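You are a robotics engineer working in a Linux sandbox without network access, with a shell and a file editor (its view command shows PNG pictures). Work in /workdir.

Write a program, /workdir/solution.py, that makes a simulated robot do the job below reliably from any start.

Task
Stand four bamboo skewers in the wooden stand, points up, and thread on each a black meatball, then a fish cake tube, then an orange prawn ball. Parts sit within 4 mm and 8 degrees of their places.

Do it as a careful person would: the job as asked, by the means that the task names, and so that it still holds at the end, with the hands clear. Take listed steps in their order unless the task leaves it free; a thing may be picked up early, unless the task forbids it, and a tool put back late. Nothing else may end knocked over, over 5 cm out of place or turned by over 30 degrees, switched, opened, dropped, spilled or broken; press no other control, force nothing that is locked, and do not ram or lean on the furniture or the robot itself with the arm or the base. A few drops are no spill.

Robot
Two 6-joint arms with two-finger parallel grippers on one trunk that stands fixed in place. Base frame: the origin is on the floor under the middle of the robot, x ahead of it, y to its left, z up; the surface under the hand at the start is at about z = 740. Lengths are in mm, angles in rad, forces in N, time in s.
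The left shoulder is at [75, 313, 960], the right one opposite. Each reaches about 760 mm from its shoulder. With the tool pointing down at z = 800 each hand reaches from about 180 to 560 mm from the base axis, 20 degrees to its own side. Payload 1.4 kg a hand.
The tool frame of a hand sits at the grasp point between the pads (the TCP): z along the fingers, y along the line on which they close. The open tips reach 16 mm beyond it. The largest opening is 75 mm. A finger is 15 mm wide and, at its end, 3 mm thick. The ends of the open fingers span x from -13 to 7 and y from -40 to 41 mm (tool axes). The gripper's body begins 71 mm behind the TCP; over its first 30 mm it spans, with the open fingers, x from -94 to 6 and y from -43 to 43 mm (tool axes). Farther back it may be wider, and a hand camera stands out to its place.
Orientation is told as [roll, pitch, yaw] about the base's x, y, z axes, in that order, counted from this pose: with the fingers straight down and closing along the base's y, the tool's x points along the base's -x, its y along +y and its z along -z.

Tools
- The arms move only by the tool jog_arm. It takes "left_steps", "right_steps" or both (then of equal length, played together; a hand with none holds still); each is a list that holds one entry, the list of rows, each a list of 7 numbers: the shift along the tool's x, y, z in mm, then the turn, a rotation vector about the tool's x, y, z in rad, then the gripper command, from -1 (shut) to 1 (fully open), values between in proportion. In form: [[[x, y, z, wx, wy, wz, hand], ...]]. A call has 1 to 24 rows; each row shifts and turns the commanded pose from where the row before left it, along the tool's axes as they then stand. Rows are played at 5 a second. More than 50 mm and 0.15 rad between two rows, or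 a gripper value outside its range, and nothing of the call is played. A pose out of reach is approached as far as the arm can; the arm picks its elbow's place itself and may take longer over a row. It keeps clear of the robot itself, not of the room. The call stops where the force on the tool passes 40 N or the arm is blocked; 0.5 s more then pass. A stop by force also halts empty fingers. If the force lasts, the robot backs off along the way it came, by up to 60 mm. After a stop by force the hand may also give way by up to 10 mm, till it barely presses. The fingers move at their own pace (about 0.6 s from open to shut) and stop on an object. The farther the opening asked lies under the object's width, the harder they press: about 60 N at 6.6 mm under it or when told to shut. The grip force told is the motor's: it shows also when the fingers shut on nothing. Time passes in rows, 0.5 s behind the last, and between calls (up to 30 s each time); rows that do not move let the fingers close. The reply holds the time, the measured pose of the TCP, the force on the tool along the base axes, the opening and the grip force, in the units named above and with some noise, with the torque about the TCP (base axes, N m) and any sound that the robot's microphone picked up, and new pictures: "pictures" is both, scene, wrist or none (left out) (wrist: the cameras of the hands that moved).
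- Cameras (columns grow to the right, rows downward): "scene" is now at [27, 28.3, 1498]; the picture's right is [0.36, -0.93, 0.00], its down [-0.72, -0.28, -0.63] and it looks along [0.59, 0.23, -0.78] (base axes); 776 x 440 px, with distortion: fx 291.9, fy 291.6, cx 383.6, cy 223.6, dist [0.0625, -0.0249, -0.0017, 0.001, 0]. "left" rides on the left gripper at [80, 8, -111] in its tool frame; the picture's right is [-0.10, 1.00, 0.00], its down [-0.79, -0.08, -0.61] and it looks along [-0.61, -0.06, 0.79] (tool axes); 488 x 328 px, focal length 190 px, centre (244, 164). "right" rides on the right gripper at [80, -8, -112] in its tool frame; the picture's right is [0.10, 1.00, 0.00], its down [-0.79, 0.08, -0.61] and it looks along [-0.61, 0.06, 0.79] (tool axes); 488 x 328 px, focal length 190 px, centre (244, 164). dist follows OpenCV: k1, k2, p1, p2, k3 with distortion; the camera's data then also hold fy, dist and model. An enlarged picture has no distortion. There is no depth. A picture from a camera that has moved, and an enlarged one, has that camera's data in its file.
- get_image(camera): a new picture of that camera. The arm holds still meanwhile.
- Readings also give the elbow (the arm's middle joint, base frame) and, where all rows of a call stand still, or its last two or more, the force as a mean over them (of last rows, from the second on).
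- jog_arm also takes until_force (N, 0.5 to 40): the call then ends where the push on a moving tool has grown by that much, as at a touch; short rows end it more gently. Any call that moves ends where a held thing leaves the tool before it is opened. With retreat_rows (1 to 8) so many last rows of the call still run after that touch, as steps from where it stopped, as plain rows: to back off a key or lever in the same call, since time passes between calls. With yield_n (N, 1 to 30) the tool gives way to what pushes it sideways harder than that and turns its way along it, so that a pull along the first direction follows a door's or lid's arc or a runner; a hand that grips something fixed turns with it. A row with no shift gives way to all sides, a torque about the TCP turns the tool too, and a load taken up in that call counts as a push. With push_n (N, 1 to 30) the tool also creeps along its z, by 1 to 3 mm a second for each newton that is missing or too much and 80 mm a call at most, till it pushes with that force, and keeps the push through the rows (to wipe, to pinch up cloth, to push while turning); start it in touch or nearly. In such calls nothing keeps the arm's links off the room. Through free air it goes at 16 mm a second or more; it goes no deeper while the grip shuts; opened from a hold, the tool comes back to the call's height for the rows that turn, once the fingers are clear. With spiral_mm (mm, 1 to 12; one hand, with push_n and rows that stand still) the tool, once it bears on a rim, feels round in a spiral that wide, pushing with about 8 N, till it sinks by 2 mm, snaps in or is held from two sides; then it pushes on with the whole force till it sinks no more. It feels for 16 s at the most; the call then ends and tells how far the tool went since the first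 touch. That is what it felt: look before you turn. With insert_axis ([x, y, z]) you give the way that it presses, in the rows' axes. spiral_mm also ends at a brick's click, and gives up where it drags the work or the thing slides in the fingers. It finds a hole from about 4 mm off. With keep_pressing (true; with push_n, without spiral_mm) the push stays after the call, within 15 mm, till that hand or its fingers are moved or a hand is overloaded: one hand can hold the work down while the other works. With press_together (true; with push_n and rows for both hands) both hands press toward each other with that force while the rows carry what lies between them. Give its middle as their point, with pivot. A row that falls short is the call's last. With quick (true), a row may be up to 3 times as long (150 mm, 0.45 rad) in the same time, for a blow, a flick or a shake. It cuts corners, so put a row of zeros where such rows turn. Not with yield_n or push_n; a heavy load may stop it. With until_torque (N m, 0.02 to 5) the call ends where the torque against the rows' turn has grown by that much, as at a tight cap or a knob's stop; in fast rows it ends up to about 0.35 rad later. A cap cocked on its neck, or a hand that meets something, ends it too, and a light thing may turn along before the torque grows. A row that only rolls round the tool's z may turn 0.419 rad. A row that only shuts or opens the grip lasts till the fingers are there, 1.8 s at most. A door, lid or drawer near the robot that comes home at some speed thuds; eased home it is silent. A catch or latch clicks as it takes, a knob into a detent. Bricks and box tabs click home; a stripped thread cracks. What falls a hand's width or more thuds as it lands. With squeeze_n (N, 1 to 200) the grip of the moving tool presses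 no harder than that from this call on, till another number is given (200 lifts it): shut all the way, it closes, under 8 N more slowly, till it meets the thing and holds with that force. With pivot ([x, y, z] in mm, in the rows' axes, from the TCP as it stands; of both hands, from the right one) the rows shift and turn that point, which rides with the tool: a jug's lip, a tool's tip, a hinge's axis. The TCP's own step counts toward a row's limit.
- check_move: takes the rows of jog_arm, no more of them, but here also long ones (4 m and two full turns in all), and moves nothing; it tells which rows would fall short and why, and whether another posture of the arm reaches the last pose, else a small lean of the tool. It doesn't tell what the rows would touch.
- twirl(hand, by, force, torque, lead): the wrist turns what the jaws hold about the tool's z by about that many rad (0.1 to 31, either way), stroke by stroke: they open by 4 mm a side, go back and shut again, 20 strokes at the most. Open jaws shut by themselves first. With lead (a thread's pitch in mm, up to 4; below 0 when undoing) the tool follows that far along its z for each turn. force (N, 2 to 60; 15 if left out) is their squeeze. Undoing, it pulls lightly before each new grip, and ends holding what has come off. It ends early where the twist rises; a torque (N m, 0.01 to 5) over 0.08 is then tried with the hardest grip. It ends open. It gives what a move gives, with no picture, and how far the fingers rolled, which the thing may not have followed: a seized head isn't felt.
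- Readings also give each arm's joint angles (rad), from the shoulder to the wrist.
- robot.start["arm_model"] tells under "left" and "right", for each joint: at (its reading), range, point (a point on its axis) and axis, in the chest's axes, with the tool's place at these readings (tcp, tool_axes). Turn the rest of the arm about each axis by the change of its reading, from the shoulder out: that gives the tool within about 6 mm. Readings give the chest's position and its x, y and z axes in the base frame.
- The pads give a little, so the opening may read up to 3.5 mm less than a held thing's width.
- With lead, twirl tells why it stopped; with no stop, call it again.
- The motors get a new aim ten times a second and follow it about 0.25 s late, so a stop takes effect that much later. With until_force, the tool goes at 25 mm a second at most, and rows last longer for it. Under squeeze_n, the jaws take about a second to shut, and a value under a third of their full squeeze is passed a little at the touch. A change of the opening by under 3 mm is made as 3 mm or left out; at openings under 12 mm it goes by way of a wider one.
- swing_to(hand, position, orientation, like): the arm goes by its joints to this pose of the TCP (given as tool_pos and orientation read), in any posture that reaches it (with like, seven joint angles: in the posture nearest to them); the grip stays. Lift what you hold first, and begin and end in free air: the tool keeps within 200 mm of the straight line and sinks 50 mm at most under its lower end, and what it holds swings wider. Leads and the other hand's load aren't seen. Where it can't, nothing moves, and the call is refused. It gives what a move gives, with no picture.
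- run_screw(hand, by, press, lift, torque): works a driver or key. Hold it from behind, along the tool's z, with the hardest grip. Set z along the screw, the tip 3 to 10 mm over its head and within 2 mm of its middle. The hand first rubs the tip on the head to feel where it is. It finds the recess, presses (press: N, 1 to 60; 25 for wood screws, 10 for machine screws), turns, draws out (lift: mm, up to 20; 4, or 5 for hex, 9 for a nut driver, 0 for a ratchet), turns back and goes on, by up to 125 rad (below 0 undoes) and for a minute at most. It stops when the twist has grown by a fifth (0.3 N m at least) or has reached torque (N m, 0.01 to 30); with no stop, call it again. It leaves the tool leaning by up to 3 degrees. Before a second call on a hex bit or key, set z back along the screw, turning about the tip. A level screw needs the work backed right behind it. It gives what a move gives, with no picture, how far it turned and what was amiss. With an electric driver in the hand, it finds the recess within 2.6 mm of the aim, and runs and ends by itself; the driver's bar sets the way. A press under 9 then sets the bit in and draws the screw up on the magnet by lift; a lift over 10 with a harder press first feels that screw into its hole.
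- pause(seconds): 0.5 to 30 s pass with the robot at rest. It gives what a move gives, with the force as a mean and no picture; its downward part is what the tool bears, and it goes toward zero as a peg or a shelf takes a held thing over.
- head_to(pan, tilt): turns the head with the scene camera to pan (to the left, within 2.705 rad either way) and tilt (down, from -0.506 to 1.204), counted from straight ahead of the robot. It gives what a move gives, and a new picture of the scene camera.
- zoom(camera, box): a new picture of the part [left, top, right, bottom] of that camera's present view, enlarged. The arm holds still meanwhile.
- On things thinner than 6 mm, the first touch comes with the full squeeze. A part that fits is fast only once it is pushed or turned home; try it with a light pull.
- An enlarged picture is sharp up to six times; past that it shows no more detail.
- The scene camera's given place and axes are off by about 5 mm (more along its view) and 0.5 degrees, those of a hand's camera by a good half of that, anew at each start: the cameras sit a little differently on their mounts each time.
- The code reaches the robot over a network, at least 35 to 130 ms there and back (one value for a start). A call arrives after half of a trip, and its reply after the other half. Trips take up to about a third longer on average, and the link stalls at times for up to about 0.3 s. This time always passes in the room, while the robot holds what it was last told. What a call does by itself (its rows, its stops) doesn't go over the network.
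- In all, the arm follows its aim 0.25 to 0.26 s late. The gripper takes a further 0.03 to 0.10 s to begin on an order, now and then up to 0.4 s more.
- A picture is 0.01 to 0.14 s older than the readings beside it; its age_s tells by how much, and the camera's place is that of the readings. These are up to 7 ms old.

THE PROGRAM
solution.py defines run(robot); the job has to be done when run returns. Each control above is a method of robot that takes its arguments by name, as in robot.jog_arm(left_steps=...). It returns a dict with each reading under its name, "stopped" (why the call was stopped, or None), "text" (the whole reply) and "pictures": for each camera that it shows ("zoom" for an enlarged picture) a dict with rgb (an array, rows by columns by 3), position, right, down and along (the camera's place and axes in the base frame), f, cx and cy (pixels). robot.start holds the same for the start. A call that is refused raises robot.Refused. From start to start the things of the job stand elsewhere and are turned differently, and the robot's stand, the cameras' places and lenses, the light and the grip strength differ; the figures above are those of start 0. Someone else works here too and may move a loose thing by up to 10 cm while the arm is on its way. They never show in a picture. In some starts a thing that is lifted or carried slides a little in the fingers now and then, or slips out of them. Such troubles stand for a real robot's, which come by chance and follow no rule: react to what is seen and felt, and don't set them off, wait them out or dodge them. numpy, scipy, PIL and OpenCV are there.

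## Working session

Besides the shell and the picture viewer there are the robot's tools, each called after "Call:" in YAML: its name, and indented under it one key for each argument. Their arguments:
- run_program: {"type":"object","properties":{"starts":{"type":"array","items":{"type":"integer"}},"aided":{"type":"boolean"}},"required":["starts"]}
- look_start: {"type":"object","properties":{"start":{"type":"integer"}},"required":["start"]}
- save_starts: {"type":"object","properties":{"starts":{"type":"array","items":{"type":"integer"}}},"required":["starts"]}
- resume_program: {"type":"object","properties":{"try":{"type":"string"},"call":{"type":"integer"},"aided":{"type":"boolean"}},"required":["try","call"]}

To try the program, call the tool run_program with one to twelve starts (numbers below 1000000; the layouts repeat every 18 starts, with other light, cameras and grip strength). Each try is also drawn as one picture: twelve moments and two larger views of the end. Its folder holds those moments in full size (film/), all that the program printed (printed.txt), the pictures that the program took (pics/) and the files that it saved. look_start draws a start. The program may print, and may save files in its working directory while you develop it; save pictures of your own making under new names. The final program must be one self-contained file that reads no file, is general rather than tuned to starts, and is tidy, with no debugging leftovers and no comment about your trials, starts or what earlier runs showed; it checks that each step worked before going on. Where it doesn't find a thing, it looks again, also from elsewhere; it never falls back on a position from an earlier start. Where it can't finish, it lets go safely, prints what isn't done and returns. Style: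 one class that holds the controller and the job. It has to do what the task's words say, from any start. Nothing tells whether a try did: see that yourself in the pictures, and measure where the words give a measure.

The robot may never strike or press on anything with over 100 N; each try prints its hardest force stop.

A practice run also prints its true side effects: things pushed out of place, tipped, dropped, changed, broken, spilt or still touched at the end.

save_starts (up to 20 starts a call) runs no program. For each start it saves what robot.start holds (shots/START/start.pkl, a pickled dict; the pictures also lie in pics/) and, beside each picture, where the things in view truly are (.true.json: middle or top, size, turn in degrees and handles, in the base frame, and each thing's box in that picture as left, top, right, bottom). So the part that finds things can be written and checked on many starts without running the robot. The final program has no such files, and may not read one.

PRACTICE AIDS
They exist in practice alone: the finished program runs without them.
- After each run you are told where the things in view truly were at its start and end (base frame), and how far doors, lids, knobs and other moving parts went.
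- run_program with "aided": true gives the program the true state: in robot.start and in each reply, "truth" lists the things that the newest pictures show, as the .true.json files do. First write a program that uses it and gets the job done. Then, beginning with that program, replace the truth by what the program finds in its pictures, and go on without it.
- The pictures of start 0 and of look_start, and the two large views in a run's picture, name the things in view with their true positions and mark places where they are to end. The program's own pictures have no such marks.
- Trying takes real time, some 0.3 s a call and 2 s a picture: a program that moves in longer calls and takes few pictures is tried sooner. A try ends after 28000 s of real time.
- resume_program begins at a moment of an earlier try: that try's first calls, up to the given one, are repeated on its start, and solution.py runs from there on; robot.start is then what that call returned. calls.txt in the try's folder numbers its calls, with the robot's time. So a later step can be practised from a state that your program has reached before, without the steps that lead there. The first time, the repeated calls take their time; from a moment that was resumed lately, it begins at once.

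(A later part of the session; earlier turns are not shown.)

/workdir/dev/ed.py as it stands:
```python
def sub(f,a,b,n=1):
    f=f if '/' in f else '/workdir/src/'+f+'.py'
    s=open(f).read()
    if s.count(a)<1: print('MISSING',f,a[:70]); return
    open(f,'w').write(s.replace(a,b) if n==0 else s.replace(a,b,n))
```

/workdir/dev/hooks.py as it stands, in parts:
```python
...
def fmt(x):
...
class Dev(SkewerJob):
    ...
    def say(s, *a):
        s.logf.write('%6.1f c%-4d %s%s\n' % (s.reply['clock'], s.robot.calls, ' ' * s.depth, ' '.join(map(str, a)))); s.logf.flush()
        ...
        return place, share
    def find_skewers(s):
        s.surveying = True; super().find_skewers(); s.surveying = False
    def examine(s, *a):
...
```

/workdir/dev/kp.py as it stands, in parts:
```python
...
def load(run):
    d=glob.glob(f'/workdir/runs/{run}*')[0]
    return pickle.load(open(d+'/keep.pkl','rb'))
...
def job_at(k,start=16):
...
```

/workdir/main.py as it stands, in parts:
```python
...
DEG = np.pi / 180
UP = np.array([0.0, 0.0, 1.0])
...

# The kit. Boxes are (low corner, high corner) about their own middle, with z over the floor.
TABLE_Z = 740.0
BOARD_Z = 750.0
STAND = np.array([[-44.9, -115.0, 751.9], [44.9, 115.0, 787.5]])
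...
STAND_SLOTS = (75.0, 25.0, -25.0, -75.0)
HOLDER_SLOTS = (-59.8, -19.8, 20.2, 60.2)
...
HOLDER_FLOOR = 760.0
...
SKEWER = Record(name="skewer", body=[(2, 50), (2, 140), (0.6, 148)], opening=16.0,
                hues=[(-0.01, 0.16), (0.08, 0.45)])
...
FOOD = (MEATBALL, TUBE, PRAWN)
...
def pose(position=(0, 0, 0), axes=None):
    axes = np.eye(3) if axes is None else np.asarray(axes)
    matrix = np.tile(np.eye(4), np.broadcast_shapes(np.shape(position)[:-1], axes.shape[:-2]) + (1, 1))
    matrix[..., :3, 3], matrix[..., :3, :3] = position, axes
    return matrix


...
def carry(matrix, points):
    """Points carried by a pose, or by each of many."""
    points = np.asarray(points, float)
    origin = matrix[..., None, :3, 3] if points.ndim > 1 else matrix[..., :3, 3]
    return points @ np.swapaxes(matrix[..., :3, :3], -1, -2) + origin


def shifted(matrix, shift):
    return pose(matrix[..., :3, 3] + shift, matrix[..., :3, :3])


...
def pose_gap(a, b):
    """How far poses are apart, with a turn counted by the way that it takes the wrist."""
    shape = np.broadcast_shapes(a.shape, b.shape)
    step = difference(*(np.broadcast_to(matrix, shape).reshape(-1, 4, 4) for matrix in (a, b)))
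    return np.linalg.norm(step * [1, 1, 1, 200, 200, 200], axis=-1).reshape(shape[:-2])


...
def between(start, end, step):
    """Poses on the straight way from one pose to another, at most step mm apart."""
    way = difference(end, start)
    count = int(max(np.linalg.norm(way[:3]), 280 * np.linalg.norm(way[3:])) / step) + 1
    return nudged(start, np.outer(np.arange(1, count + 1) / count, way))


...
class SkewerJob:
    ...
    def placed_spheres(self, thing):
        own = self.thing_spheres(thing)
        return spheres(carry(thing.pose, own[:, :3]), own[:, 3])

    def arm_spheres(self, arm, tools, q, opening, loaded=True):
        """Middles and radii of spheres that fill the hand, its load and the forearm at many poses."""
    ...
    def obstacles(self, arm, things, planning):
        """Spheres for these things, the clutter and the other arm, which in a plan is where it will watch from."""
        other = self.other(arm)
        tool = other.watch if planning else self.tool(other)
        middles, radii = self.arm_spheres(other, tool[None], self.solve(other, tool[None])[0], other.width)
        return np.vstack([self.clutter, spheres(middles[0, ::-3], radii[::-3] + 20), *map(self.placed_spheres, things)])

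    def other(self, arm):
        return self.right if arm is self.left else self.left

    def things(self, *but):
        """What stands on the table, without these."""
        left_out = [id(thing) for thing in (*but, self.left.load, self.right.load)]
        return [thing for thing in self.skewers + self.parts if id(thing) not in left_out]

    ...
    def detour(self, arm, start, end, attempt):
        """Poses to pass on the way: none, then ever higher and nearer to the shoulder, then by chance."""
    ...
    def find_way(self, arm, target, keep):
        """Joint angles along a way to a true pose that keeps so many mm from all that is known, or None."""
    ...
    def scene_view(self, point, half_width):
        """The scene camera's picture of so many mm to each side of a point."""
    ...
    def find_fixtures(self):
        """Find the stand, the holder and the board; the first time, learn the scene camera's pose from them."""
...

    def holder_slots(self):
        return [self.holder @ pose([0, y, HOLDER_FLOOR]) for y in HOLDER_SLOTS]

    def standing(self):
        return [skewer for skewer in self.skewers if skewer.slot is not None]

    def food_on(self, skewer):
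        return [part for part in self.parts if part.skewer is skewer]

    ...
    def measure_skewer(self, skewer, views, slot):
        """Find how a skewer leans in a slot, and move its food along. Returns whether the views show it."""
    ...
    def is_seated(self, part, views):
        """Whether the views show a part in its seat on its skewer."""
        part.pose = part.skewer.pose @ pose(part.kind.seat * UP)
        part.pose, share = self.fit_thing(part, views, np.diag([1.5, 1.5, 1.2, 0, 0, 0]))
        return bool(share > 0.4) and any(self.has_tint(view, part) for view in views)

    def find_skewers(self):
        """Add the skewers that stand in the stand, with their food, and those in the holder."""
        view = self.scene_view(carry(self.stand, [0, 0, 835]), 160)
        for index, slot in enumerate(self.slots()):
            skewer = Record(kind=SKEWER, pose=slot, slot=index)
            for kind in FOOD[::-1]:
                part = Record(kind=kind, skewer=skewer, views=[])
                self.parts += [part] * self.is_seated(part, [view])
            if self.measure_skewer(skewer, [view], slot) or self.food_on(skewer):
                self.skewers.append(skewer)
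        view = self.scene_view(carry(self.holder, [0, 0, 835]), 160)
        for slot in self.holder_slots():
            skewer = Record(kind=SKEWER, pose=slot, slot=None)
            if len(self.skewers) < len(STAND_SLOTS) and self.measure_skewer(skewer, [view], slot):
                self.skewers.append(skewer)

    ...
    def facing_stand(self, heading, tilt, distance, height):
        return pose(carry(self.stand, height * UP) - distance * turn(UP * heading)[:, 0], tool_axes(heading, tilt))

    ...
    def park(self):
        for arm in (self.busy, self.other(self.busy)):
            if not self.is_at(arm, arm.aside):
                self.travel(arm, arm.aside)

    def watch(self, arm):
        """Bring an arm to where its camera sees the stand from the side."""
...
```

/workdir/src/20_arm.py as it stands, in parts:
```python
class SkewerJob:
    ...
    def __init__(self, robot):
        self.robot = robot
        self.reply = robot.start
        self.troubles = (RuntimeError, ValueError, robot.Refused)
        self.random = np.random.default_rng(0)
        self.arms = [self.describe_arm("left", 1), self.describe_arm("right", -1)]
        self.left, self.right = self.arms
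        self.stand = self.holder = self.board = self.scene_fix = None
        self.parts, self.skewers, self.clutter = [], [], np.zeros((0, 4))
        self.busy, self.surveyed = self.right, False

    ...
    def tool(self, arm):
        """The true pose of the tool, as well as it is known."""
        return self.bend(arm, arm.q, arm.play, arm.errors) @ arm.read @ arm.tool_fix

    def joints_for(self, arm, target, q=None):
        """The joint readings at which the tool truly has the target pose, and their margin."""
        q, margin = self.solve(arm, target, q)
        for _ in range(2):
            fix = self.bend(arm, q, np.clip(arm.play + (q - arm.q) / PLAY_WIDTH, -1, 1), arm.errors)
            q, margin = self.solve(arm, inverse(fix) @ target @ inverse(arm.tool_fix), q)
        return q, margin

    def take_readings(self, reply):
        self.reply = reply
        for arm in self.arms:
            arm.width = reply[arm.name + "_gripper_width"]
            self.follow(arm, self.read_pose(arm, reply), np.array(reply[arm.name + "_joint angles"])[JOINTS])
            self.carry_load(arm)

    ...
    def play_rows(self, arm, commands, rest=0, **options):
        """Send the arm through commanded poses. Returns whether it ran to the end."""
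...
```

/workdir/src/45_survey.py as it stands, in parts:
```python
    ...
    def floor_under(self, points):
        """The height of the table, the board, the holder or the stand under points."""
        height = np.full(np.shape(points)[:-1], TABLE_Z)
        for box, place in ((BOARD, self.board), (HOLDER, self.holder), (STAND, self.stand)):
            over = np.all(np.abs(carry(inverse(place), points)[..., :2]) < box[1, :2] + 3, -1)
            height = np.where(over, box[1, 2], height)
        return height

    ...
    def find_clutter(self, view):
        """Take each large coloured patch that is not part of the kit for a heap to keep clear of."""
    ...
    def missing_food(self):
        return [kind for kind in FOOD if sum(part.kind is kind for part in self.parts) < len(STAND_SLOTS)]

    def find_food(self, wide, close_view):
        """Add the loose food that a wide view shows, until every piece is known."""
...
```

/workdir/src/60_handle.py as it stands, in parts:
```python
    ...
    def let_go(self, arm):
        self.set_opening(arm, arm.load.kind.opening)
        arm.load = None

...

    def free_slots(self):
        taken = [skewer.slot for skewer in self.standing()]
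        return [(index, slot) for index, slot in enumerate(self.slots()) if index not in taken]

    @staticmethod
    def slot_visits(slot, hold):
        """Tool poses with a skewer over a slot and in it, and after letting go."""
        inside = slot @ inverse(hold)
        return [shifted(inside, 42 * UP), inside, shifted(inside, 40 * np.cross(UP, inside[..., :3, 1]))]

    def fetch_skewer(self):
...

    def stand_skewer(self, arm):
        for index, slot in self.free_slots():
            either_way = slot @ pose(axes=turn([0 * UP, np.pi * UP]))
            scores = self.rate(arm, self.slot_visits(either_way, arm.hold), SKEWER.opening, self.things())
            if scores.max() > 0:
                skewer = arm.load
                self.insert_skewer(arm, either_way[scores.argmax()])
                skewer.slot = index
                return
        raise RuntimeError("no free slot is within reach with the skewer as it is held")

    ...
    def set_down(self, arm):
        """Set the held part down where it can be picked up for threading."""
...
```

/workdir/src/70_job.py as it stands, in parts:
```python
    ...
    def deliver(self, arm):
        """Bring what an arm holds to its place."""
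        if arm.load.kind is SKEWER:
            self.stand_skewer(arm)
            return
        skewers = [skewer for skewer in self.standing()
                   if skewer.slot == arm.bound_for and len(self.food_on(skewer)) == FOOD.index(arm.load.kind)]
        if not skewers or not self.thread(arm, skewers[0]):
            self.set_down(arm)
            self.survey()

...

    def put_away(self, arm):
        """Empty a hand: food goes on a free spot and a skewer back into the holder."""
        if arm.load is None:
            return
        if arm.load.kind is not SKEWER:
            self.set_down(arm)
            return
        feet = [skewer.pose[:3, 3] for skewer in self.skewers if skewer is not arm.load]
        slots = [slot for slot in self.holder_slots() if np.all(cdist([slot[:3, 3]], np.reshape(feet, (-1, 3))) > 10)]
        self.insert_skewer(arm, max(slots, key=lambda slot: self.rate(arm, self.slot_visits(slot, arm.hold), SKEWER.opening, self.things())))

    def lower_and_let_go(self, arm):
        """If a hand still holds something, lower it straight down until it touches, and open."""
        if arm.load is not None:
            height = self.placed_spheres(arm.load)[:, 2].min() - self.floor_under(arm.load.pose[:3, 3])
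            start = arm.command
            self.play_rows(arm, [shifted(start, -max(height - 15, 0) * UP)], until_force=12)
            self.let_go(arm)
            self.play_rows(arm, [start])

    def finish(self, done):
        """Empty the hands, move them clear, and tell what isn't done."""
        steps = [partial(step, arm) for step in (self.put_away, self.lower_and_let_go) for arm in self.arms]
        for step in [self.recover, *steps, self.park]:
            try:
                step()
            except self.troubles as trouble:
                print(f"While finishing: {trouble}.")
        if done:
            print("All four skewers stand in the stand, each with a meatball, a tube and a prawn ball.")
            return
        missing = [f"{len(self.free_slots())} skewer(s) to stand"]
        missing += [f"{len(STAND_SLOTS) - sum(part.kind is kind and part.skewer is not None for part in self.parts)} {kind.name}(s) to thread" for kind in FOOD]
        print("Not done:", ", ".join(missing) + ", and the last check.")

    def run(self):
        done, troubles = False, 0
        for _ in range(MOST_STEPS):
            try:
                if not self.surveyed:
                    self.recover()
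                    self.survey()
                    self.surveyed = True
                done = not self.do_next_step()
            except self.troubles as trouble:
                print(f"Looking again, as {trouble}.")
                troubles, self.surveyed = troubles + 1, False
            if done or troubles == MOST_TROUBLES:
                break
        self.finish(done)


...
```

```bash
cd /workdir && grep -B8 -A12 'TEXT' runs/032_start57*/log.txt | cut -c1-200; grep 'c484 .*fit#' runs/032_start54*/log.txt | cut -c1-170; grep -h -A1 TEXT runs/0[23]*/log.txt | grep TEXT | cut -c14-150 | sed 's/^ *//' | sort | uniq -c
```

```text
 295.7 c251     drive left 4 dq [   9  178  -47 -128    1   -4] err [-0.   2.1 -0.6 -8.7  2.9  1.9] [1.69 0.19 0.38] F [-3.4, 0.9, 2.6] w 39.2 0.2 
 296.5 c252    look#86 left True [ 0.02 -1.16  0.15] [0.14 0.11 0.03]
 296.5 c253    fit#87 meatball share 0.93 moved [-0.33 -0.08  0.08] [0. 0. 0.] est-true [-0.5  0.2  0.5] tilt 0.0/0.0
 296.5 c253    settle left [-1.   0.   7.5] [496.94 245.98 763.99] [2.00,1.00,2.00]
 297.7 c254     drive left 1 dq [0 9 0 0 0 0] err [ 2.5  3.  -4.2 -2.4  0.6 -2.5] [ 1.51 -1.14  0.16] F [-3.7, 1.1, 2.6] w 39.2 0.1 
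 298.9 c255     drive left 1 dq [0 0 0 7 8 0] err [-0.2 -0.8  1.  -3.1 -5.7  0.7] [ 0.29 -0.94  0.45] F [-1.3, 0.5, 0.9] w 39.2 0.1 
 298.9 c255     = True
 299.7 c256    opening left 27.5 () -> 27.2 0.2 
 301.1 c257    TEXT stopped in row 1 (left hand): the held thing left the tool; the commanded pose is now the measured one
 301.1 c257    opening left 25.1 () -> 24.4 1.3 stopped in row 1 (left hand): the held thing left the tool; the commanded pose is now the measured one
 301.1 c257   glide left P[477.  248.9 813.3] z[ 0.7  -0.09 -0.71] 8
 303.3 c258    drive left 6 dq [ -10 -183   54  124   -9   -3] err [-5.8 -2.4  2.2  3.8 -3.2 -2.2] [-1.    2.18 -0.13] F [4.6, -1.6, -2.3] w 24.4 1.5 
 303.3 c259   fit#88 meatball share 0.90 moved [ 0.04  0.11 -0.34] [0. 0. 0.] est-true [-0.5  0.8  0.2] tilt 0.4/0.0
 303.3 c259  STEP
 303.3 c259  thread left skewer[472.9  88.  762.2]
 303.3 c259   travel left P[468.2  88.3 954. ] z[ 0.7  -0.03 -0.71]
 307.1 c260    drive left 13 dq [ 433 -100 -528  691  345  364] err [-1.  -1.8 -8.5  5.3 -8.2 -6.8] [ 0.66 -1.11  3.01] F [-3.8, 3.6, -1.2] w 24.4 2.0 
 307.1 c260   watch right
 307.1 c260   glide left P[468.2  88.3 944. ] z[ 0.7  -0.03 -0.71] 7
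 308.6 c261    drive left 2 dq [  2  13  35 -40  10   8] err [ 1.2 -0.8 -5.3  9.9  3.2 -2. ] [-0.6   0.39  1.25] F [0.9, 0.0, 2.3] w 24.4 1.9 
 308.6 c261   sight_threading left skewer[472.9  88.  762.2]
 583.3 c484    fit#222 fish cake tube share 0.74 moved [-0.18 -0.24 -0.4 ] [-0.27 -5.13 -0.02] est-true [-1.1  0.1  0.4] tilt 5.0/2.0
 583.3 c484    fit#223 fish cake tube share 0.74 moved [-0.36 -0.23 -0.47] [-0.33 -6.25 -0.02] est-true [-1.3  0.1  0.4] tilt 6.1/2.0
 583.3 c484    fit#224 fish cake tube share 0.72 moved [-0.35 -0.26 -0.49] [-0.33 -6.12 -0.02] est-true [-1.3  0.1  0.3] tilt 6.0/2.0
 583.3 c484    fit#225 fish cake tube share 0.46 moved [ 3.52 -0.35 -1.04] [-0.18 -3.41 -0.01] est-true [1.4 0.1 0. ] tilt 21.7/2.0
 583.3 c484    fit#226 fish cake tube share 0.71 moved [-1.38 -0.12 -0.7 ] [ 0.93 17.47  0.06] est-true [-1.1  0.2  0.4] tilt 7.4/2.0
 583.3 c484    fit#227 fish cake tube share 0.58 moved [ 2.83 -0.2  -1.75] [-0.28 -5.32 -0.02] est-true [-0.2  0.3  0.1] tilt 44.8/2.0
 583.3 c484    fit#228 fish cake tube share 0.54 moved [-3.79 -1.32 -1.7 ] [ 0.57 10.66  0.04] est-true [-2.6 -1.1  0.1] tilt 39.2/2.0
 583.3 c484    fit#229 fish cake tube share 0.39 moved [ 6.89 -0.28  0.19] [ -0.54 -10.02  -0.03] est-true [3.3 0.2 3.1] tilt 65.1/2.0
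 583.3 c484    fit#230 fish cake tube share 0.40 moved [-1.88  1.28  3.36] [ 0.66 12.29  0.04] est-true [-0.1  1.5  6.3] tilt 62.5/2.0
 583.3 c484    fit#231 skewer share 0.99 moved [-0.01  0.08 -0.3 ] [ 0.06 -0.16 -0.01] est-true [-1.2 -0.  -0.3] tilt 0.2/0.0
     11 TEXT stopped in row 1 (left hand): the held thing left the tool; the commanded pose is now the measured one
```

```bash
cd /workdir && python3 - <<'E'
import sys,re; sys.path.insert(0,'dev')
from ed import sub
s=open('src/45_survey.py').read()
a=s.index('    def find_skewers(self):')
s=s[:a]+'''    def find_skewers(self, close_view):
        """Add the skewers that stand in the stand, with their food, and those in the holder."""
        for block, slots in ((self.stand, self.free_slots()), (self.holder, self.free_holder_slots())):
            view = close_view(carry(block, 835 * UP), 160) if len(self.skewers) < COUNT else None
            for index, slot in slots:
                if len(self.skewers) == COUNT:
                    return
                skewer = Record(kind=SKEWER, pose=slot, slot=index)
                for kind in FOOD[::-1] if block is self.stand else ():
                    part = Record(kind=kind, skewer=skewer, views=[])
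                    if self.is_seated(part, [view]):
                        self.parts.append(part)
                if self.measure_skewer(skewer, [view], slot) or self.food_on(skewer):
                    self.skewers.append(skewer)

    def survey(self):
        """Move the arms aside and find anew all but what they hold; what is missing, with their cameras too."""
        self.park()
        self.find_fixtures()
        loads = [arm.load for arm in self.arms if arm.load is not None]
        self.skewers = [thing for thing in loads if thing.kind is SKEWER]
        self.parts = [thing for thing in loads if thing.kind is not SKEWER]
        for arm in self.arms:
            arm.watch = self.facing_stand(-55 * DEG * arm.side, 45 * DEG, 265, 985)
        wide = self.scene_view(carry(self.board, [-50, 0, BOARD_Z]), 600)
        self.find_clutter(wide)
        self.find_skewers(self.scene_view)
        self.find_food(wide, self.scene_view)
        for arm in self.arms:
            if (self.missing_food() or len(self.skewers) < COUNT) and arm.calibrated and arm.load is None:
                self.watch(arm)
                self.find_skewers(partial(self.look_closely, arm))
                self.find_food(arm.whole, partial(self.look_closely, arm))
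'''
open('src/45_survey.py','w').write(s)
sub('src/45_survey.py','''    def holder_slots(self):
        return [self.holder @ pose([0, y, HOLDER_FLOOR]) for y in HOLDER_SLOTS]
''','''    def free_slots(self):
        """Numbers and poses of the stand's slots that have no skewer."""
        taken = [skewer.slot for skewer in self.standing()]
        return [(index, slot) for index, slot in enumerate(self.slots()) if index not in taken]

    def free_holder_slots(self):
        """The same for the holder, whose slots have no number."""
        slots = [self.holder @ pose([0, y, HOLDER_FLOOR]) for y in HOLDER_SLOTS]
        return [(None, slot) for slot in slots if all(pose_gap(slot, other.pose) > 25 for other in self.things())]
'''.replace("if all(pose_gap(slot, other.pose) > 25 for other in self.things())]","\n                if all(np.linalg.norm(slot[:3, 3] - thing.pose[:3, 3]) > 10 for thing in self.things())]").replace("slots \n","slots\n"))
sub('src/45_survey.py','< len(STAND_SLOTS)]','< COUNT]')
sub('src/01_const.py','# The kit. Boxes are (low corner, high corner) about their own middle, with z over the floor.\n','# The kit. Boxes are (low corner, high corner) about their own middle, with z over the floor.\nCOUNT = 4\n')
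sub('src/60_handle.py','''    def free_slots(self):
        taken = [skewer.slot for skewer in self.standing()]
        return [(index, slot) for index, slot in enumerate(self.slots()) if index not in taken]

''','')
sub('src/60_handle.py','''    def stand_skewer(self, arm):
        for index, slot in self.free_slots():
''','''    def stand_skewer(self, arm, slots):
        """Stand the held skewer in the first of these slots that it can reach."""
        for index, slot in slots:
''')
s=open('src/70_job.py').read()
a=s.index('    def put_away(self, arm):'); b=s.index('    def run(self):')
s=s[:a]+'''    def put_away(self, arm):
        """Empty a hand: food goes on a free spot and a skewer back into the holder."""
        if arm.load is not None and arm.load.kind is SKEWER:
            self.stand_skewer(arm, self.free_holder_slots())
        elif arm.load is not None:
            self.set_down(arm)

    def lower_and_let_go(self, arm):
        """If a hand still holds something, lower that straight down to the table, or until it touches, and open."""
        if arm.load is not None:
            balls = self.placed_spheres(arm.load)
            height = np.min(balls[:, 2] - balls[:, 3] - self.floor_under(balls[:, :3]))
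            start = arm.command
            self.play_rows(arm, [shifted(start, -max(height - 10, 0) * UP)], until_force=15)
            self.let_go(arm)
            self.play_rows(arm, [start])

    def finish(self, done):
        """Empty the hands, move them clear, and tell what isn't done."""
        steps = [self.recover]
        for empty in (self.put_away, self.lower_and_let_go):
            steps += [partial(empty, self.left), partial(empty, self.right), self.park]
        for step in steps:
            try:
                step()
            except self.troubles as trouble:
                print(f"While finishing: {trouble}.")
        if done:
            print("All four skewers stand in the stand, each with a meatball, a tube and a prawn ball.")
            return
        threaded = [part.kind for part in self.parts if part.skewer is not None]
        left = [(COUNT - len(self.standing()), "skewer(s) to stand")]
        left += [(COUNT - sum(kind is other for other in threaded), f"{kind.name}(s) to thread") for kind in FOOD]
        print("Not done:", "".join(f"{count} {what}, " for count, what in left if count) + "the last check.")

'''+s[b:]
open('src/70_job.py','w').write(s)
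sub('src/70_job.py','self.stand_skewer(arm)\n','self.stand_skewer(arm, self.free_slots())\n')
sub('src/20_arm.py','(RuntimeError, ValueError, robot.Refused)','(RuntimeError, ValueError, IndexError, cv2.error, robot.Refused)')
sub('dev/hooks.py','''    def find_skewers(s):
        s.surveying = True; super().find_skewers(); s.surveying = False''','''    def find_skewers(s, *a):
        s.surveying = True; super().find_skewers(*a); s.surveying = False''')
E
grep -n -A6 'def free_holder_slots' src/45_survey.py
cat > dev/fault.py <<'E'

# fault injection: chosen by the start's left shoulder-independent hash
import os
class Dev(Dev):
    def __init__(s, robot):
        super().__init__(robot); s.n = {'skewer': 0, 'food': 0}; s.fault = None; s.pending = None
        path = '/workdir/dev/faults.txt'
        key = '%.0f' % robot.start['left_tool_pos'][1]
        s.fault = FAULTS.get(os.getcwd().split('start')[-1]) or FAULTS['*']
        print('FAULT', s.fault, os.getcwd())
    def deliver(s, arm):
        k = 'skewer' if arm.load.kind is SKEWER else 'food'
        if k == 'skewer' or arm.bound_for is not None: s.n[k] += 1
        for what, kind, count, arg in s.fault:
            if kind == k and count == s.n[k] and (what, kind, count) not in s.n:
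                s.n[what, kind, count] = 1
                if what == 'quit': raise KeyboardInterrupt
                s.pending = what, arg
        super().deliver(arm)
    def run(s):
        try: super().run()
        except KeyboardInterrupt: s.finish(False)
    def drive(s, arm, path):
        if s.pending and arm.load is not None:
            what, share = s.pending; s.pending = None
            cut = max(1, int(share * len(path)))
            ok = super().drive(arm, path[:cut])
            s.say('INJECT', what, fmt(arm.load))
            g = arm.grip
            s.robot.jog_arm(**{arm.name + '_steps': [[[0, 0, 0, 0, 0, 0, (arm.width + 8) / 37.5 - 1]] * 3]})
            s.take_readings(s.robot.jog_arm(**{arm.name + '_steps': [[[0, 0, 0, 0, 0, 0, g]] * 2]}))
            if cut >= len(path): return ok
            path = path[cut:]
        return super().drive(arm, path)
E
sed -i 's/^import os$/import os\nFAULTS = {"*": [("drop", "food", 2, 0.2), ("drop", "food", 6, 0.5), ("drop", "food", 9, 0.3)]}/' dev/fault.py; dev/build.sh dev/hooks.py dev/fault.py
```

```text
Traceback (most recent call last):
  File "<stdin>", line 4, in <module>
ValueError: substring not found
```

Call:
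run_program:
  starts: [58,59,60]
  aided: true

```text
start 58: the program ran to its end; ended at 754 s after 598 calls; force stops 0; side effects: none; picture: runs/033_start58/film.png
truly, at the start (base frame, mm): bamboo skewer middle [662.0, -220.0, 834.0], turned -90.0 degrees; pierced meatball middle [406.0, 128.0, 762.0], turned -129.0 degrees; fish cake tube middle [575.0, -101.0, 763.0], turned 49.0 degrees; pierced prawn ball middle [353.0, -186.0, 752.0], turned -43.0 degrees; bamboo skewer middle [662.0, -260.0, 834.0], turned -90.0 degrees; pierced meatball middle [379.0, 210.0, 753.0], turned -159.0 degrees; fish cake tube middle [556.0, 262.0, 763.0], turned 45.0 degrees; pierced prawn ball middle [491.0, -239.0, 762.0], turned 83.0 degrees; bamboo skewer middle [662.0, -300.0, 834.0], turned -90.0 degrees; pierced meatball middle [459.0, 268.0, 762.0], turned 18.0 degrees; fish cake tube middle [582.0, 50.0, 763.0], turned -88.0 degrees; pierced prawn ball middle [367.0, -272.0, 752.0], turned 95.0 degrees; bamboo skewer middle [662.0, -340.0, 834.0], turned -90.0 degrees; pierced meatball middle [531.0, 184.0, 762.0], turned -121.0 degrees; fish cake tube middle [593.0, 304.0, 763.0], turned 148.0 degrees; pierced prawn ball middle [438.0, -205.0, 762.0], turned 10.0 degrees
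truly, at the end (base frame, mm): bamboo skewer middle [477.0, -115.0, 836.0], turned -94.0 degrees; pierced meatball middle [477.0, -115.0, 824.0], turned -112.0 degrees; fish cake tube middle [575.0, -101.0, 763.0], turned 49.0 degrees; pierced prawn ball middle [353.0, -186.0, 752.0], turned -43.0 degrees; bamboo skewer middle [478.0, -65.0, 836.0], turned -92.0 degrees; pierced meatball middle [476.0, -15.0, 824.0], turned 96.0 degrees; fish cake tube middle [477.0, 35.0, 849.0], turned 3.0 degrees; pierced prawn ball middle [491.0, -239.0, 762.0], turned 83.0 degrees; bamboo skewer middle [476.0, -15.0, 836.0], turned -92.0 degrees; pierced meatball middle [478.0, 35.0, 824.0], turned -21.0 degrees; fish cake tube middle [582.0, 50.0, 763.0], turned -88.0 degrees; pierced prawn ball middle [367.0, -272.0, 752.0], turned 95.0 degrees; bamboo skewer middle [478.0, 35.0, 836.0], turned -90.0 degrees; pierced meatball middle [478.0, -65.0, 824.0], turned -113.0 degrees; fish cake tube middle [503.0, 134.0, 763.0], turned 119.0 degrees; pierced prawn ball middle [438.0, -205.0, 762.0], turned 10.0 degrees
FAULT [('drop', 'food', 2, 0.2), ('drop', 'food', 6, 0.5), ('drop', 'food', 9, 0.3)] /workdir/runs/033_start58
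Looking again, as the meatball doesn't show in the left hand.
Looking again, as the fish cake tube doesn't show in the left hand.
Looking again, as the fish cake tube doesn't show in its seat.
Looking again, as the fish cake tube doesn't show in the left hand.
Looking again, as the left arm finds no free way to [ 250.  470. 1000.].
Looking again, as the left arm finds no free way to [ 250.  470. 1000.].
Looking again, as the left arm finds no free way to [ 250.  470. 1000.].
Looking again, as the left arm finds no free way to [ 250.  470. 1000.].
Looking again, as the left arm finds no free way to [ 250.  470. 1000.].
Looking again, as the left arm finds no free way to [ 250.  470. 1000.].
Looking again, as the left arm finds no free way to [ 250.  470. 1000.].
Looking again, as the left arm finds no free way to [ 250.  470. 1000.].
Looking again, as the left arm finds no free way to [ 250.  470. 1000.].
Looking again, as the left arm finds no free way to [ 250.  470. 1000.].
While finishing: the left arm finds no free way to [ 250.  470. 1000.].
Not done: 0 skewer(s) to stand, 0 meatball(s) to thread, 3 fish cake tube(s) to thread, 4 prawn ball(s) to thread, and the last check.
WORST 268.1 mm 0 deg clock 724 calls 597 pics 282 cpu 117

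start 59: the program ran to its end; ended at 593 s after 464 calls; force stops 0; side effects: none; picture: runs/033_start59/film.png
truly, at the start (base frame, mm): bamboo skewer middle [662.0, -120.0, 834.0], turned -90.0 degrees; pierced meatball middle [471.0, 274.0, 762.0], turned 169.0 degrees; fish cake tube middle [597.0, -9.0, 763.0], turned -36.0 degrees; pierced prawn ball middle [353.0, -24.0, 752.0], turned 134.0 degrees; bamboo skewer middle [662.0, -160.0, 834.0], turned -90.0 degrees; pierced meatball middle [461.0, 326.0, 762.0], turned 176.0 degrees; fish cake tube middle [559.0, 283.0, 763.0], turned 20.0 degrees; pierced prawn ball middle [342.0, -186.0, 752.0], turned 30.0 degrees; bamboo skewer middle [662.0, -200.0, 834.0], turned -90.0 degrees; pierced meatball middle [336.0, 184.0, 753.0], turned -112.0 degrees; fish cake tube middle [653.0, 45.0, 763.0], turned 50.0 degrees; pierced prawn ball middle [348.0, 33.0, 752.0], turned -32.0 degrees; bamboo skewer middle [662.0, -240.0, 834.0], turned -90.0 degrees; pierced meatball middle [411.0, 343.0, 762.0], turned 113.0 degrees; fish cake tube middle [639.0, 382.0, 763.0], turned -161.0 degrees; pierced prawn ball middle [363.0, -89.0, 752.0], turned 151.0 degrees
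truly, at the end (base frame, mm): bamboo skewer middle [477.0, -15.0, 836.0], turned -93.0 degrees; pierced meatball middle [478.0, 84.0, 824.0], turned 169.0 degrees; fish cake tube middle [597.0, -9.0, 763.0], turned -36.0 degrees; pierced prawn ball middle [353.0, -24.0, 752.0], turned 134.0 degrees; bamboo skewer middle [476.0, 35.0, 836.0], turned -91.0 degrees; pierced meatball middle [477.0, 135.0, 824.0], turned 152.0 degrees; fish cake tube middle [511.0, 221.0, 763.0], turned 8.0 degrees; pierced prawn ball middle [342.0, -186.0, 752.0], turned 30.0 degrees; bamboo skewer middle [477.0, 85.0, 836.0], turned -90.0 degrees; pierced meatball middle [477.0, -15.0, 824.0], turned 93.0 degrees; fish cake tube middle [653.0, 45.0, 763.0], turned 50.0 degrees; pierced prawn ball middle [348.0, 33.0, 752.0], turned -32.0 degrees; bamboo skewer middle [477.0, 135.0, 836.0], turned -89.0 degrees; pierced meatball middle [476.0, 35.0, 824.0], turned 99.0 degrees; fish cake tube middle [639.0, 382.0, 763.0], turned -161.0 degrees; pierced prawn ball middle [363.0, -89.0, 752.0], turned 151.0 degrees
FAULT [('drop', 'food', 2, 0.2), ('drop', 'food', 6, 0.5), ('drop', 'food', 9, 0.3)] /workdir/runs/033_start59
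Looking again, as the meatball doesn't show in the left hand.
Looking again, as the fish cake tube doesn't show in the left hand.
Looking again, as the left arm finds no free way to [ 250.  470. 1000.].
Looking again, as the left arm finds no free way to [ 250.  470. 1000.].
Looking again, as the left arm finds no free way to [ 250.  470. 1000.].
Looking again, as the left arm finds no free way to [ 250.  470. 1000.].
Looking again, as the left arm finds no free way to [ 250.  470. 1000.].
Looking again, as the left arm finds no free way to [ 250.  470. 1000.].
Looking again, as the left arm finds no free way to [ 250.  470. 1000.].
Looking again, as the left arm finds no free way to [ 250.  470. 1000.].
Looking again, as the left arm finds no free way to [ 250.  470. 1000.].
Looking again, as the left arm finds no free way to [ 250.  470. 1000.].
Looking again, as the left arm finds no free way to [ 250.  470. 1000.].
Looking again, as the left arm finds no free way to [ 250.  470. 1000.].
While finishing: the left arm finds no free way to [ 250.  470. 1000.].
Not done: 0 skewer(s) to stand, 0 meatball(s) to thread, 4 fish cake tube(s) to thread, 4 prawn ball(s) to thread, and the last check.
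WORST 205.4 mm 0 deg clock 562 calls 463 pics 218 cpu 95

start 60: the program ran to its end; ended at 1064 s after 916 calls; force stops 0; side effects: none; picture: runs/033_start60/film.png
truly, at the start (base frame, mm): bamboo skewer middle [662.0, -120.0, 834.0], turned -90.0 degrees; pierced meatball middle [416.0, 274.0, 762.0], turned 7.0 degrees; fish cake tube middle [684.0, 121.0, 763.0], turned -120.0 degrees; pierced prawn ball middle [400.0, -142.0, 762.0], turned 157.0 degrees; bamboo skewer middle [662.0, -160.0, 834.0], turned -90.0 degrees; pierced meatball middle [532.0, 392.0, 762.0], turned -157.0 degrees; pierced prawn ball middle [348.0, 69.0, 752.0], turned 29.0 degrees; bamboo skewer middle [662.0, -200.0, 834.0], turned -90.0 degrees; pierced meatball middle [417.0, 329.0, 762.0], turned -162.0 degrees; fish cake tube middle [700.0, 39.0, 763.0], turned -96.0 degrees; pierced prawn ball middle [348.0, -187.0, 752.0], turned 17.0 degrees; bamboo skewer middle [662.0, -240.0, 834.0], turned -90.0 degrees; pierced meatball middle [338.0, 245.0, 752.0], turned -160.0 degrees; fish cake tube middle [689.0, 289.0, 763.0], turned -40.0 degrees; pierced prawn ball middle [463.0, -162.0, 762.0], turned 153.0 degrees; skewer stand middle [477.0, 60.0, 769.0], turned -90.0 degrees
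truly, at the end (base frame, mm): bamboo skewer middle [477.0, -15.0, 836.0], turned -93.0 degrees; pierced meatball middle [478.0, 84.0, 824.0], turned 20.0 degrees; fish cake tube middle [477.0, 35.0, 849.0], turned -89.0 degrees; pierced prawn ball middle [478.0, 85.0, 875.0], turned 151.0 degrees; bamboo skewer middle [477.0, 35.0, 836.0], turned -92.0 degrees; pierced meatball middle [477.0, 135.0, 824.0], turned 170.0 degrees; fish cake tube middle [477.0, 136.0, 849.0], turned -82.0 degrees; pierced prawn ball middle [477.0, 136.0, 875.0], turned 59.0 degrees; bamboo skewer middle [477.0, 85.0, 836.0], turned -91.0 degrees; pierced meatball middle [477.0, 35.0, 824.0], turned -176.0 degrees; fish cake tube middle [476.0, -15.0, 849.0], turned -97.0 degrees; pierced prawn ball middle [477.0, -14.0, 875.0], turned 18.0 degrees; bamboo skewer middle [478.0, 135.0, 836.0], turned -90.0 degrees; pierced meatball middle [476.0, -15.0, 824.0], turned -112.0 degrees; fish cake tube middle [476.0, 84.0, 849.0], turned -28.0 degrees; pierced prawn ball middle [477.0, 35.0, 875.0], turned 150.0 degrees
FAULT [('drop', 'food', 2, 0.2), ('drop', 'food', 6, 0.5), ('drop', 'food', 9, 0.3)] /workdir/runs/033_start60
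Looking again, as the meatball doesn't show in the left hand.
Looking again, as the fish cake tube doesn't show in the left hand.
Looking again, as the fish cake tube doesn't show in the left hand.
Looking again, as the fish cake tube doesn't show in the left hand.
Looking again, as the fish cake tube doesn't show in the left hand.
Looking again, as the fish cake tube doesn't show in the left hand.
Looking again, as the fish cake tube doesn't show in the left hand.
All four skewers stand in the stand, each with a meatball, a tube and a prawn ball.
WORST 1.5 mm 2 deg clock 1064 calls 915 pics 465 cpu 100
```

```bash
cd /workdir && grep -n 'def find_skewers\|def survey\|def slots' src/*.py; for r in 59 60; do echo == $r; grep -A70 'INJECT drop fish' runs/033_start$r*/log.txt | grep -v 'drive\|share 0.[0-3]' | cut -c1-170 | head -48; done
```

```text
src/50_ready.py:2:    def slots(self):
src/50_ready.py:32:    def find_skewers(self):
src/50_ready.py:48:    def survey(self):
== 59
 548.0 c453    INJECT drop fish cake tube[518.5 233.4 896.8]
 552.7 c456   watch right
 552.7 c456   glide left P[480.8 147.2 946. ] z[ 0.47 -0.29 -0.84] 7
 554.1 c457   sight_threading left skewer[485.  145.6 762. ]
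 555.1 c458    look#191 left True [ 0.14 -0.11 -0.31] [ 0.02  0.08 -0.11]
 555.1 c460    RAISE the fish cake tube doesn't show in the left hand
 555.1 c460  recover
 555.1 c460   glide left P[484.2 147.1 947.6] z[ 0.47 -0.29 -0.83] 8
 556.9 c462   fit#205 fish cake tube share 0.45 moved [-0.22 -0.56 -3.34] [-4.6  -7.47 -0.02] est-true [-29.9 -87.  171.9] tilt 34.2/0.0
 556.9 c462   fit#207 fish cake tube share 0.45 moved [ 0.53 -0.89 -3.3 ] [-0.23 -0.37 -0.  ] est-true [-28.2 -87.9 172.2] tilt 50.9/0.0
 556.9 c462  survey
 556.9 c462   travel left P[ 250.  470. 1000.] z[ 0.  0. -1.]
 556.9 c462    travel right P[ 250. -470. 1000.] z[ 0.  0. -1.]
 562.5 c463    RAISE the left arm finds no free way to [ 250.  470. 1000.]
 562.5 c463  recover
 562.5 c463  survey
 562.5 c463   travel left P[ 250.  470. 1000.] z[ 0.  0. -1.]
 562.5 c463    RAISE the left arm finds no free way to [ 250.  470. 1000.]
 562.5 c463  recover
 562.5 c463  survey
 562.5 c463   travel left P[ 250.  470. 1000.] z[ 0.  0. -1.]
 562.5 c463    RAISE the left arm finds no free way to [ 250.  470. 1000.]
 562.5 c463  recover
 562.5 c463  survey
 562.5 c463   travel left P[ 250.  470. 1000.] z[ 0.  0. -1.]
 562.5 c463    RAISE the left arm finds no free way to [ 250.  470. 1000.]
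 562.5 c463  recover
 562.5 c463  survey
 562.5 c463   travel left P[ 250.  470. 1000.] z[ 0.  0. -1.]
 562.5 c463    RAISE the left arm finds no free way to [ 250.  470. 1000.]
 562.5 c463  recover
 562.5 c463  survey
 562.5 c463   travel left P[ 250.  470. 1000.] z[ 0.  0. -1.]
 562.5 c463    RAISE the left arm finds no free way to [ 250.  470. 1000.]
 562.5 c463  recover
 562.5 c463  survey
 562.5 c463   travel left P[ 250.  470. 1000.] z[ 0.  0. -1.]
 562.5 c463    RAISE the left arm finds no free way to [ 250.  470. 1000.]
 562.5 c463  recover
 562.5 c463  survey
 562.5 c463   travel left P[ 250.  470. 1000.] z[ 0.  0. -1.]
 562.5 c463    RAISE the left arm finds no free way to [ 250.  470. 1000.]
 562.5 c463  recover
 562.5 c463  survey
 562.5 c463   travel left P[ 250.  470. 1000.] z[ 0.  0. -1.]
 562.5 c463    RAISE the left arm finds no free way to [ 250.  470. 1000.]
 562.5 c463  recover
 562.5 c463  survey
== 60
 464.1 c401    INJECT drop fish cake tube[511.4 222.9 895.4]
 468.8 c404   watch right
 468.8 c404   glide left P[471.1 130.9 946.1] z[ 0.52 -0.21 -0.83] 7
 470.2 c405   sight_threading left skewer[475.8 129.  762. ]
 471.0 c406    look#171 left True [ 0.57  0.39 -0.13] [0.08 0.04 0.05]
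 471.0 c408    fit#174 fish cake tube share 0.47 moved [-3.37  3.54  4.74] [0.13 0.31 0.  ] est-true [-39.6 -89.4 180.8] tilt 0.3/0.0
 471.0 c408    RAISE the fish cake tube doesn't show in the left hand
 471.0 c408  recover
 471.0 c408   glide left P[471.6 130.2 947.3] z[ 0.52 -0.21 -0.83] 8
 472.8 c410   fit#182 fish cake tube share 0.40 moved [2.63 1.42 4.53] [ 2.6   6.31 -0.  ] est-true [-34.5 -92.5 179.7] tilt 6.8/0.0
 472.8 c410   fit#184 fish cake tube share 0.76 moved [1.47 0.81 4.33] [-0.73 -1.77  0.  ] est-true [-36.6 -92.7 179.7] tilt 23.0/0.0
 472.8 c410  survey
 472.8 c410   travel left P[ 250.  470. 1000.] z[ 0.  0. -1.]
 477.2 c411   travel right P[ 250. -470. 1000.] z[ 0.  0. -1.]
 481.6 c412   find_fixtures
 481.6 c417   fit#185 meatball share 0.95 moved [0.15 0.09 0.05] [0. 0. 0.] est-true [0.2 0.1 0. ] tilt 0.0/0.0
 481.6 c417   fit#186 skewer share 0.97 moved [-0.06  0.38 -0.04] [ 0.09 -0.21  0.03] est-true [-1.3  0.3 -0. ] tilt 0.2/0.0
 481.6 c417   fit#187 meatball share 0.95 moved [ 0.91 -0.75  0.32] [0. 0. 0.] est-true [-0.1  0.2  0.3] tilt 0.0/0.0
 481.6 c417   fit#188 skewer share 0.97 moved [-0.02  0.13 -0.03] [0.24 0.06 0.01] est-true [-0.9 -0.2 -0. ] tilt 0.2/0.0
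 481.6 c417   fit#189 meatball share 0.91 moved [-0.27 -0.2  -0.13] [0. 0. 0.] est-true [-0.3 -0.2 -0.1] tilt 0.0/0.0
 481.6 c417   fit#190 skewer share 0.99 moved [ 0.07  0.08 -0.04] [ 0.16 -0.42 -0.06] est-true [-0.5 -0.1 -0. ] tilt 0.4/0.0
 481.6 c417   fit#191 meatball share 0.93 moved [-0.99 -0.41 -0.41] [0. 0. 0.] est-true [ 0.  -0.4 -0.4] tilt 0.0/0.0
 481.6 c417   fit#192 skewer share 1.00 moved [ 0.12  0.2  -0.06] [ 0.09 -0.66  0.08] est-true [ 0.3  0.1 -0.1] tilt 0.7/0.0
 481.6 c419   found prawn ball[346.4  63.1 752.5] [0. 0. 1.] est-true [-0.3  0.2  0.5] tilt 0.0/0.0
 481.6 c420   found prawn ball[ 461.  -168.2  762.2] [0. 0. 1.] est-true [-0.2  0.1  0.2] tilt 0.0/0.0
 481.6 c421   found prawn ball[ 345.9 -192.8  752.5] [0. 0. 1.] est-true [-0.3  0.3  0.5] tilt 0.0/0.0
 481.6 c422   found fish cake tube[688.3 282.7 762.7] [0. 0. 1.] est-true [ 0.1  0.5 -0.3] tilt 0.0/0.0
 481.6 c423   found fish cake tube[512.8 222.2 762.7] [0. 0. 1.] est-true [-0.2  0.6 -0.3] tilt 0.0/0.0
 481.6 c423   found prawn ball[ 398.1 -148.   762.2] [0. 0. 1.] est-true [-0.2  0.1  0.2] tilt 0.0/0.0
 481.6 c423   found fish cake tube[682.8 114.8 762.7] [0. 0. 1.] est-true [ 0.   0.5 -0.3] tilt 0.0/0.0
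 481.6 c423  STEP
 481.6 c423  thread left skewer[475.8 129.1 762. ]
 481.6 c423   travel left P[469.2 129.9 949.2] z[ 0.78 -0.32 -0.54]
 491.8 c424   watch right
 491.8 c424    travel right P[ 323.7 -163.4  985. ] z[ 0.41  0.58 -0.71]
 497.0 c426    opening right 75.0 () -> 74.5 0.0 
 497.7 c427    look#193 right True [ 0.34 -0.44 -0.11] [-0.04 -0.01  0.02]
 497.7 c427   glide left P[469.2 129.9 939.2] z[ 0.78 -0.32 -0.54] 7
 499.0 c428   sight_threading left skewer[475.8 129.1 762. ]
 499.8 c429    look#194 left True [-0.32  0.07 -0.12] [-0.01  0.   -0.13]
 499.8 c431    fit#195 fish cake tube share 0.41 moved [-0.44  0.16 -1.42] [-1.52 -3.66 -0.01] est-true [-38.7 -92.3 173.7] tilt 4.2/0.0
 499.8 c431    fit#196 fish cake tube share 0.46 moved [ 0.7  -0.47 -1.72] [ -5.31 -12.81  -0.03] est-true [-37.6 -92.9 173.4] tilt 14.1/0.0
 499.8 c431    fit#199 fish cake tube share 0.44 moved [-0.7   0.43  2.04] [1.45 3.49 0.01] est-true [-39.6 -91.8 176.7] tilt 21.5/0.0
 499.8 c431    fit#201 fish cake tube share 0.50 moved [ 2.28 -0.66  1.97] [-2.69 -6.49 -0.02] est-true [-37.1 -92.7 175.8] tilt 57.3/0.0
 499.8 c431    fit#202 fish cake tube share 0.42 moved [-5.04  1.07  0.3 ] [-0.41 -0.98 -0.  ] est-true [-41.  -92.3 174.8] tilt 73.7/0.0
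 499.8 c431    RAISE the fish cake tube doesn't show in the left hand
 499.8 c431  recover
 499.8 c431   glide left P[469.  130.1 939.5] z[ 0.78 -0.32 -0.54] 8
```

```bash
cd /workdir && cat > /tmp/t.py <<'E'
import sys; sys.path.insert(0,'/workdir/dev')
from kp import *
K=load('033_start59'); k=K[-1]; print(k['tag'],k['call'])
j,thing,views=job_at(k,59)
arm=j.left; arm.load=thing; print(arm.hold, arm.width, j.tool(arm))
start=j.tool(arm); obstacles=j.obstacles(arm,j.things(),False); target=arm.aside
for attempt in range(0,14):
    stops=[start,*j.detour(arm,start,target,attempt),target]
    legs=[between(a,b,28) for a,b in zip(stops,stops[1:]) if np.abs(a-b).max()>1e-6]
    path=np.concatenate([start[None]]+legs)
    q,margin=j.joints_for(arm,path)
    room=j.room(*j.arm_spheres(arm,path,q,arm.width),obstacles)
    print(attempt,margin.min(),np.abs(np.diff(q,axis=0)).max(),room[:8])
print(j.find_way(arm,target,6))
E
python3 /tmp/t.py; grep -h 'drive' runs/03[12]*/log.txt | awk '{for(i=1;i<=NF;i++) if($i=="w" && $(i+1)>15 && $(i+1)<28 && $(i+1)!~/^1[56]/) print $(i+2)}' | sort -n | uniq -c | head -12 | tr '\n' ';'; echo;  grep -h 'drive' runs/03[12]*/log.txt | awk '{for(i=1;i<=NF;i++) if($i=="w" && $(i+1)>35) print $(i+2)}' | sort -n | uniq -c | tr '\n' ';'
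```

```text
fit 462
[[-0.84  0.01 -0.55  1.05]
 [ 0.01  1.   -0.    0.01]
 [ 0.55 -0.01 -0.84  8.99]
 [ 0.    0.    0.    1.  ]] 21.2 [[ -0.71   0.52   0.47 484.76]
 [  0.44   0.85  -0.29 147.53]
 [ -0.55   0.    -0.83 946.41]
 [  0.     0.     0.     1.  ]]
0 0.15627261331189857 0.09001511829196779 [ 11.63  24.11  47.07  72.44  97.43 168.17 183.86 192.98]
1 0.15627261331189857 0.0960231267254027 [ 11.63  36.46  43.78  60.8   82.53 106.43 183.41 196.79]
2 0.15627261331189857 0.0987472543640543 [ 11.63  36.46  61.41  65.45  77.65  95.29 190.76 198.87]
3 0.07041568918704622 0.11133983045219287 [ 11.63  36.46  61.41 203.01 208.91 208.82 210.15 214.15]
4 -0.03214341033639223 0.12901642663019608 [ 11.63  36.46  61.41 203.01 207.85 219.15 230.77 235.  ]
5 -0.13919935319402144 0.15382224369520392 [ 11.63  36.46  61.41 203.01 207.85 215.35 226.1  237.21]
6 -0.2542272772407679 0.19521236367901196 [ 11.63  36.46  61.41 203.01 207.85 215.35 225.26 235.4 ]
7 -0.3842175922002906 0.3007251346750376 [ 11.63  36.46  61.41 203.01 207.85 215.35 225.26 237.31]
8 -1.0 14.597491981740719 [ 11.63  36.46  61.41 203.01 207.85 215.35 225.26 237.31]
9 -13.313951437750141 14.597491981740719 [ 11.63  36.46  61.41 203.01 207.85 215.35 225.26 237.31]
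10 -1.0 14.125507646456661 [ 11.63  39.23  66.96 204.31 210.87 220.58 233.07 -35.12]
11 -13.346769900814003 13.155469808222634 [ 11.63  38.96  66.4  204.17 210.54 220.02 232.25 224.12]
12 -6.863447896371532 14.091456338015233 [ 11.63  35.79  60.27 205.7  210.96 218.65 228.52 240.33]
13 -13.530134127907726 14.101104390302291 [ 11.63  37.75  64.45 213.37 229.64 242.49 257.44 274.16]
[[ 0.34  0.3   1.66  0.59  1.46 -0.15]
 [ 0.33  0.29  1.67  0.6   1.46 -0.14]
 [ 0.3   0.25  1.71  0.64  1.46 -0.12]
 [ 0.26  0.2   1.75  0.69  1.47 -0.09]
 [ 0.21  0.15  1.78  0.75  1.47 -0.07]
 [ 0.15  0.1   1.81  0.81  1.47 -0.05]
 [ 0.09  0.06  1.83  0.87  1.47 -0.04]
 [ 0.03  0.03  1.84  0.93  1.48 -0.03]
 [-0.04  0.01  1.85  0.99  1.48 -0.04]
 [-0.12 -0.01  1.85  1.05  1.48 -0.05]
 [-0.2  -0.03  1.84  1.11  1.49 -0.06]
 [-0.29 -0.03  1.83  1.17  1.5  -0.08]
 [-0.38 -0.02  1.81  1.23  1.51 -0.1 ]
 [-0.47 -0.01  1.79  1.28  1.53 -0.13]
 [-0.57  0.01  1.75  1.32  1.55 -0.15]
 [-0.66  0.04  1.71  1.37  1.58 -0.18]
 [-0.68  0.05  1.7   1.38  1.58 -0.18]]
      2 0.0;      2 0.1;     12 0.2;     17 0.3;     21 0.4;     29 0.5;     38 0.6;     61 0.7;     82 0.8;     71 0.9;    106 1.0;    149 1.1;
    525 0.0;    551 0.1;     63 0.2;      2 0.3;
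```

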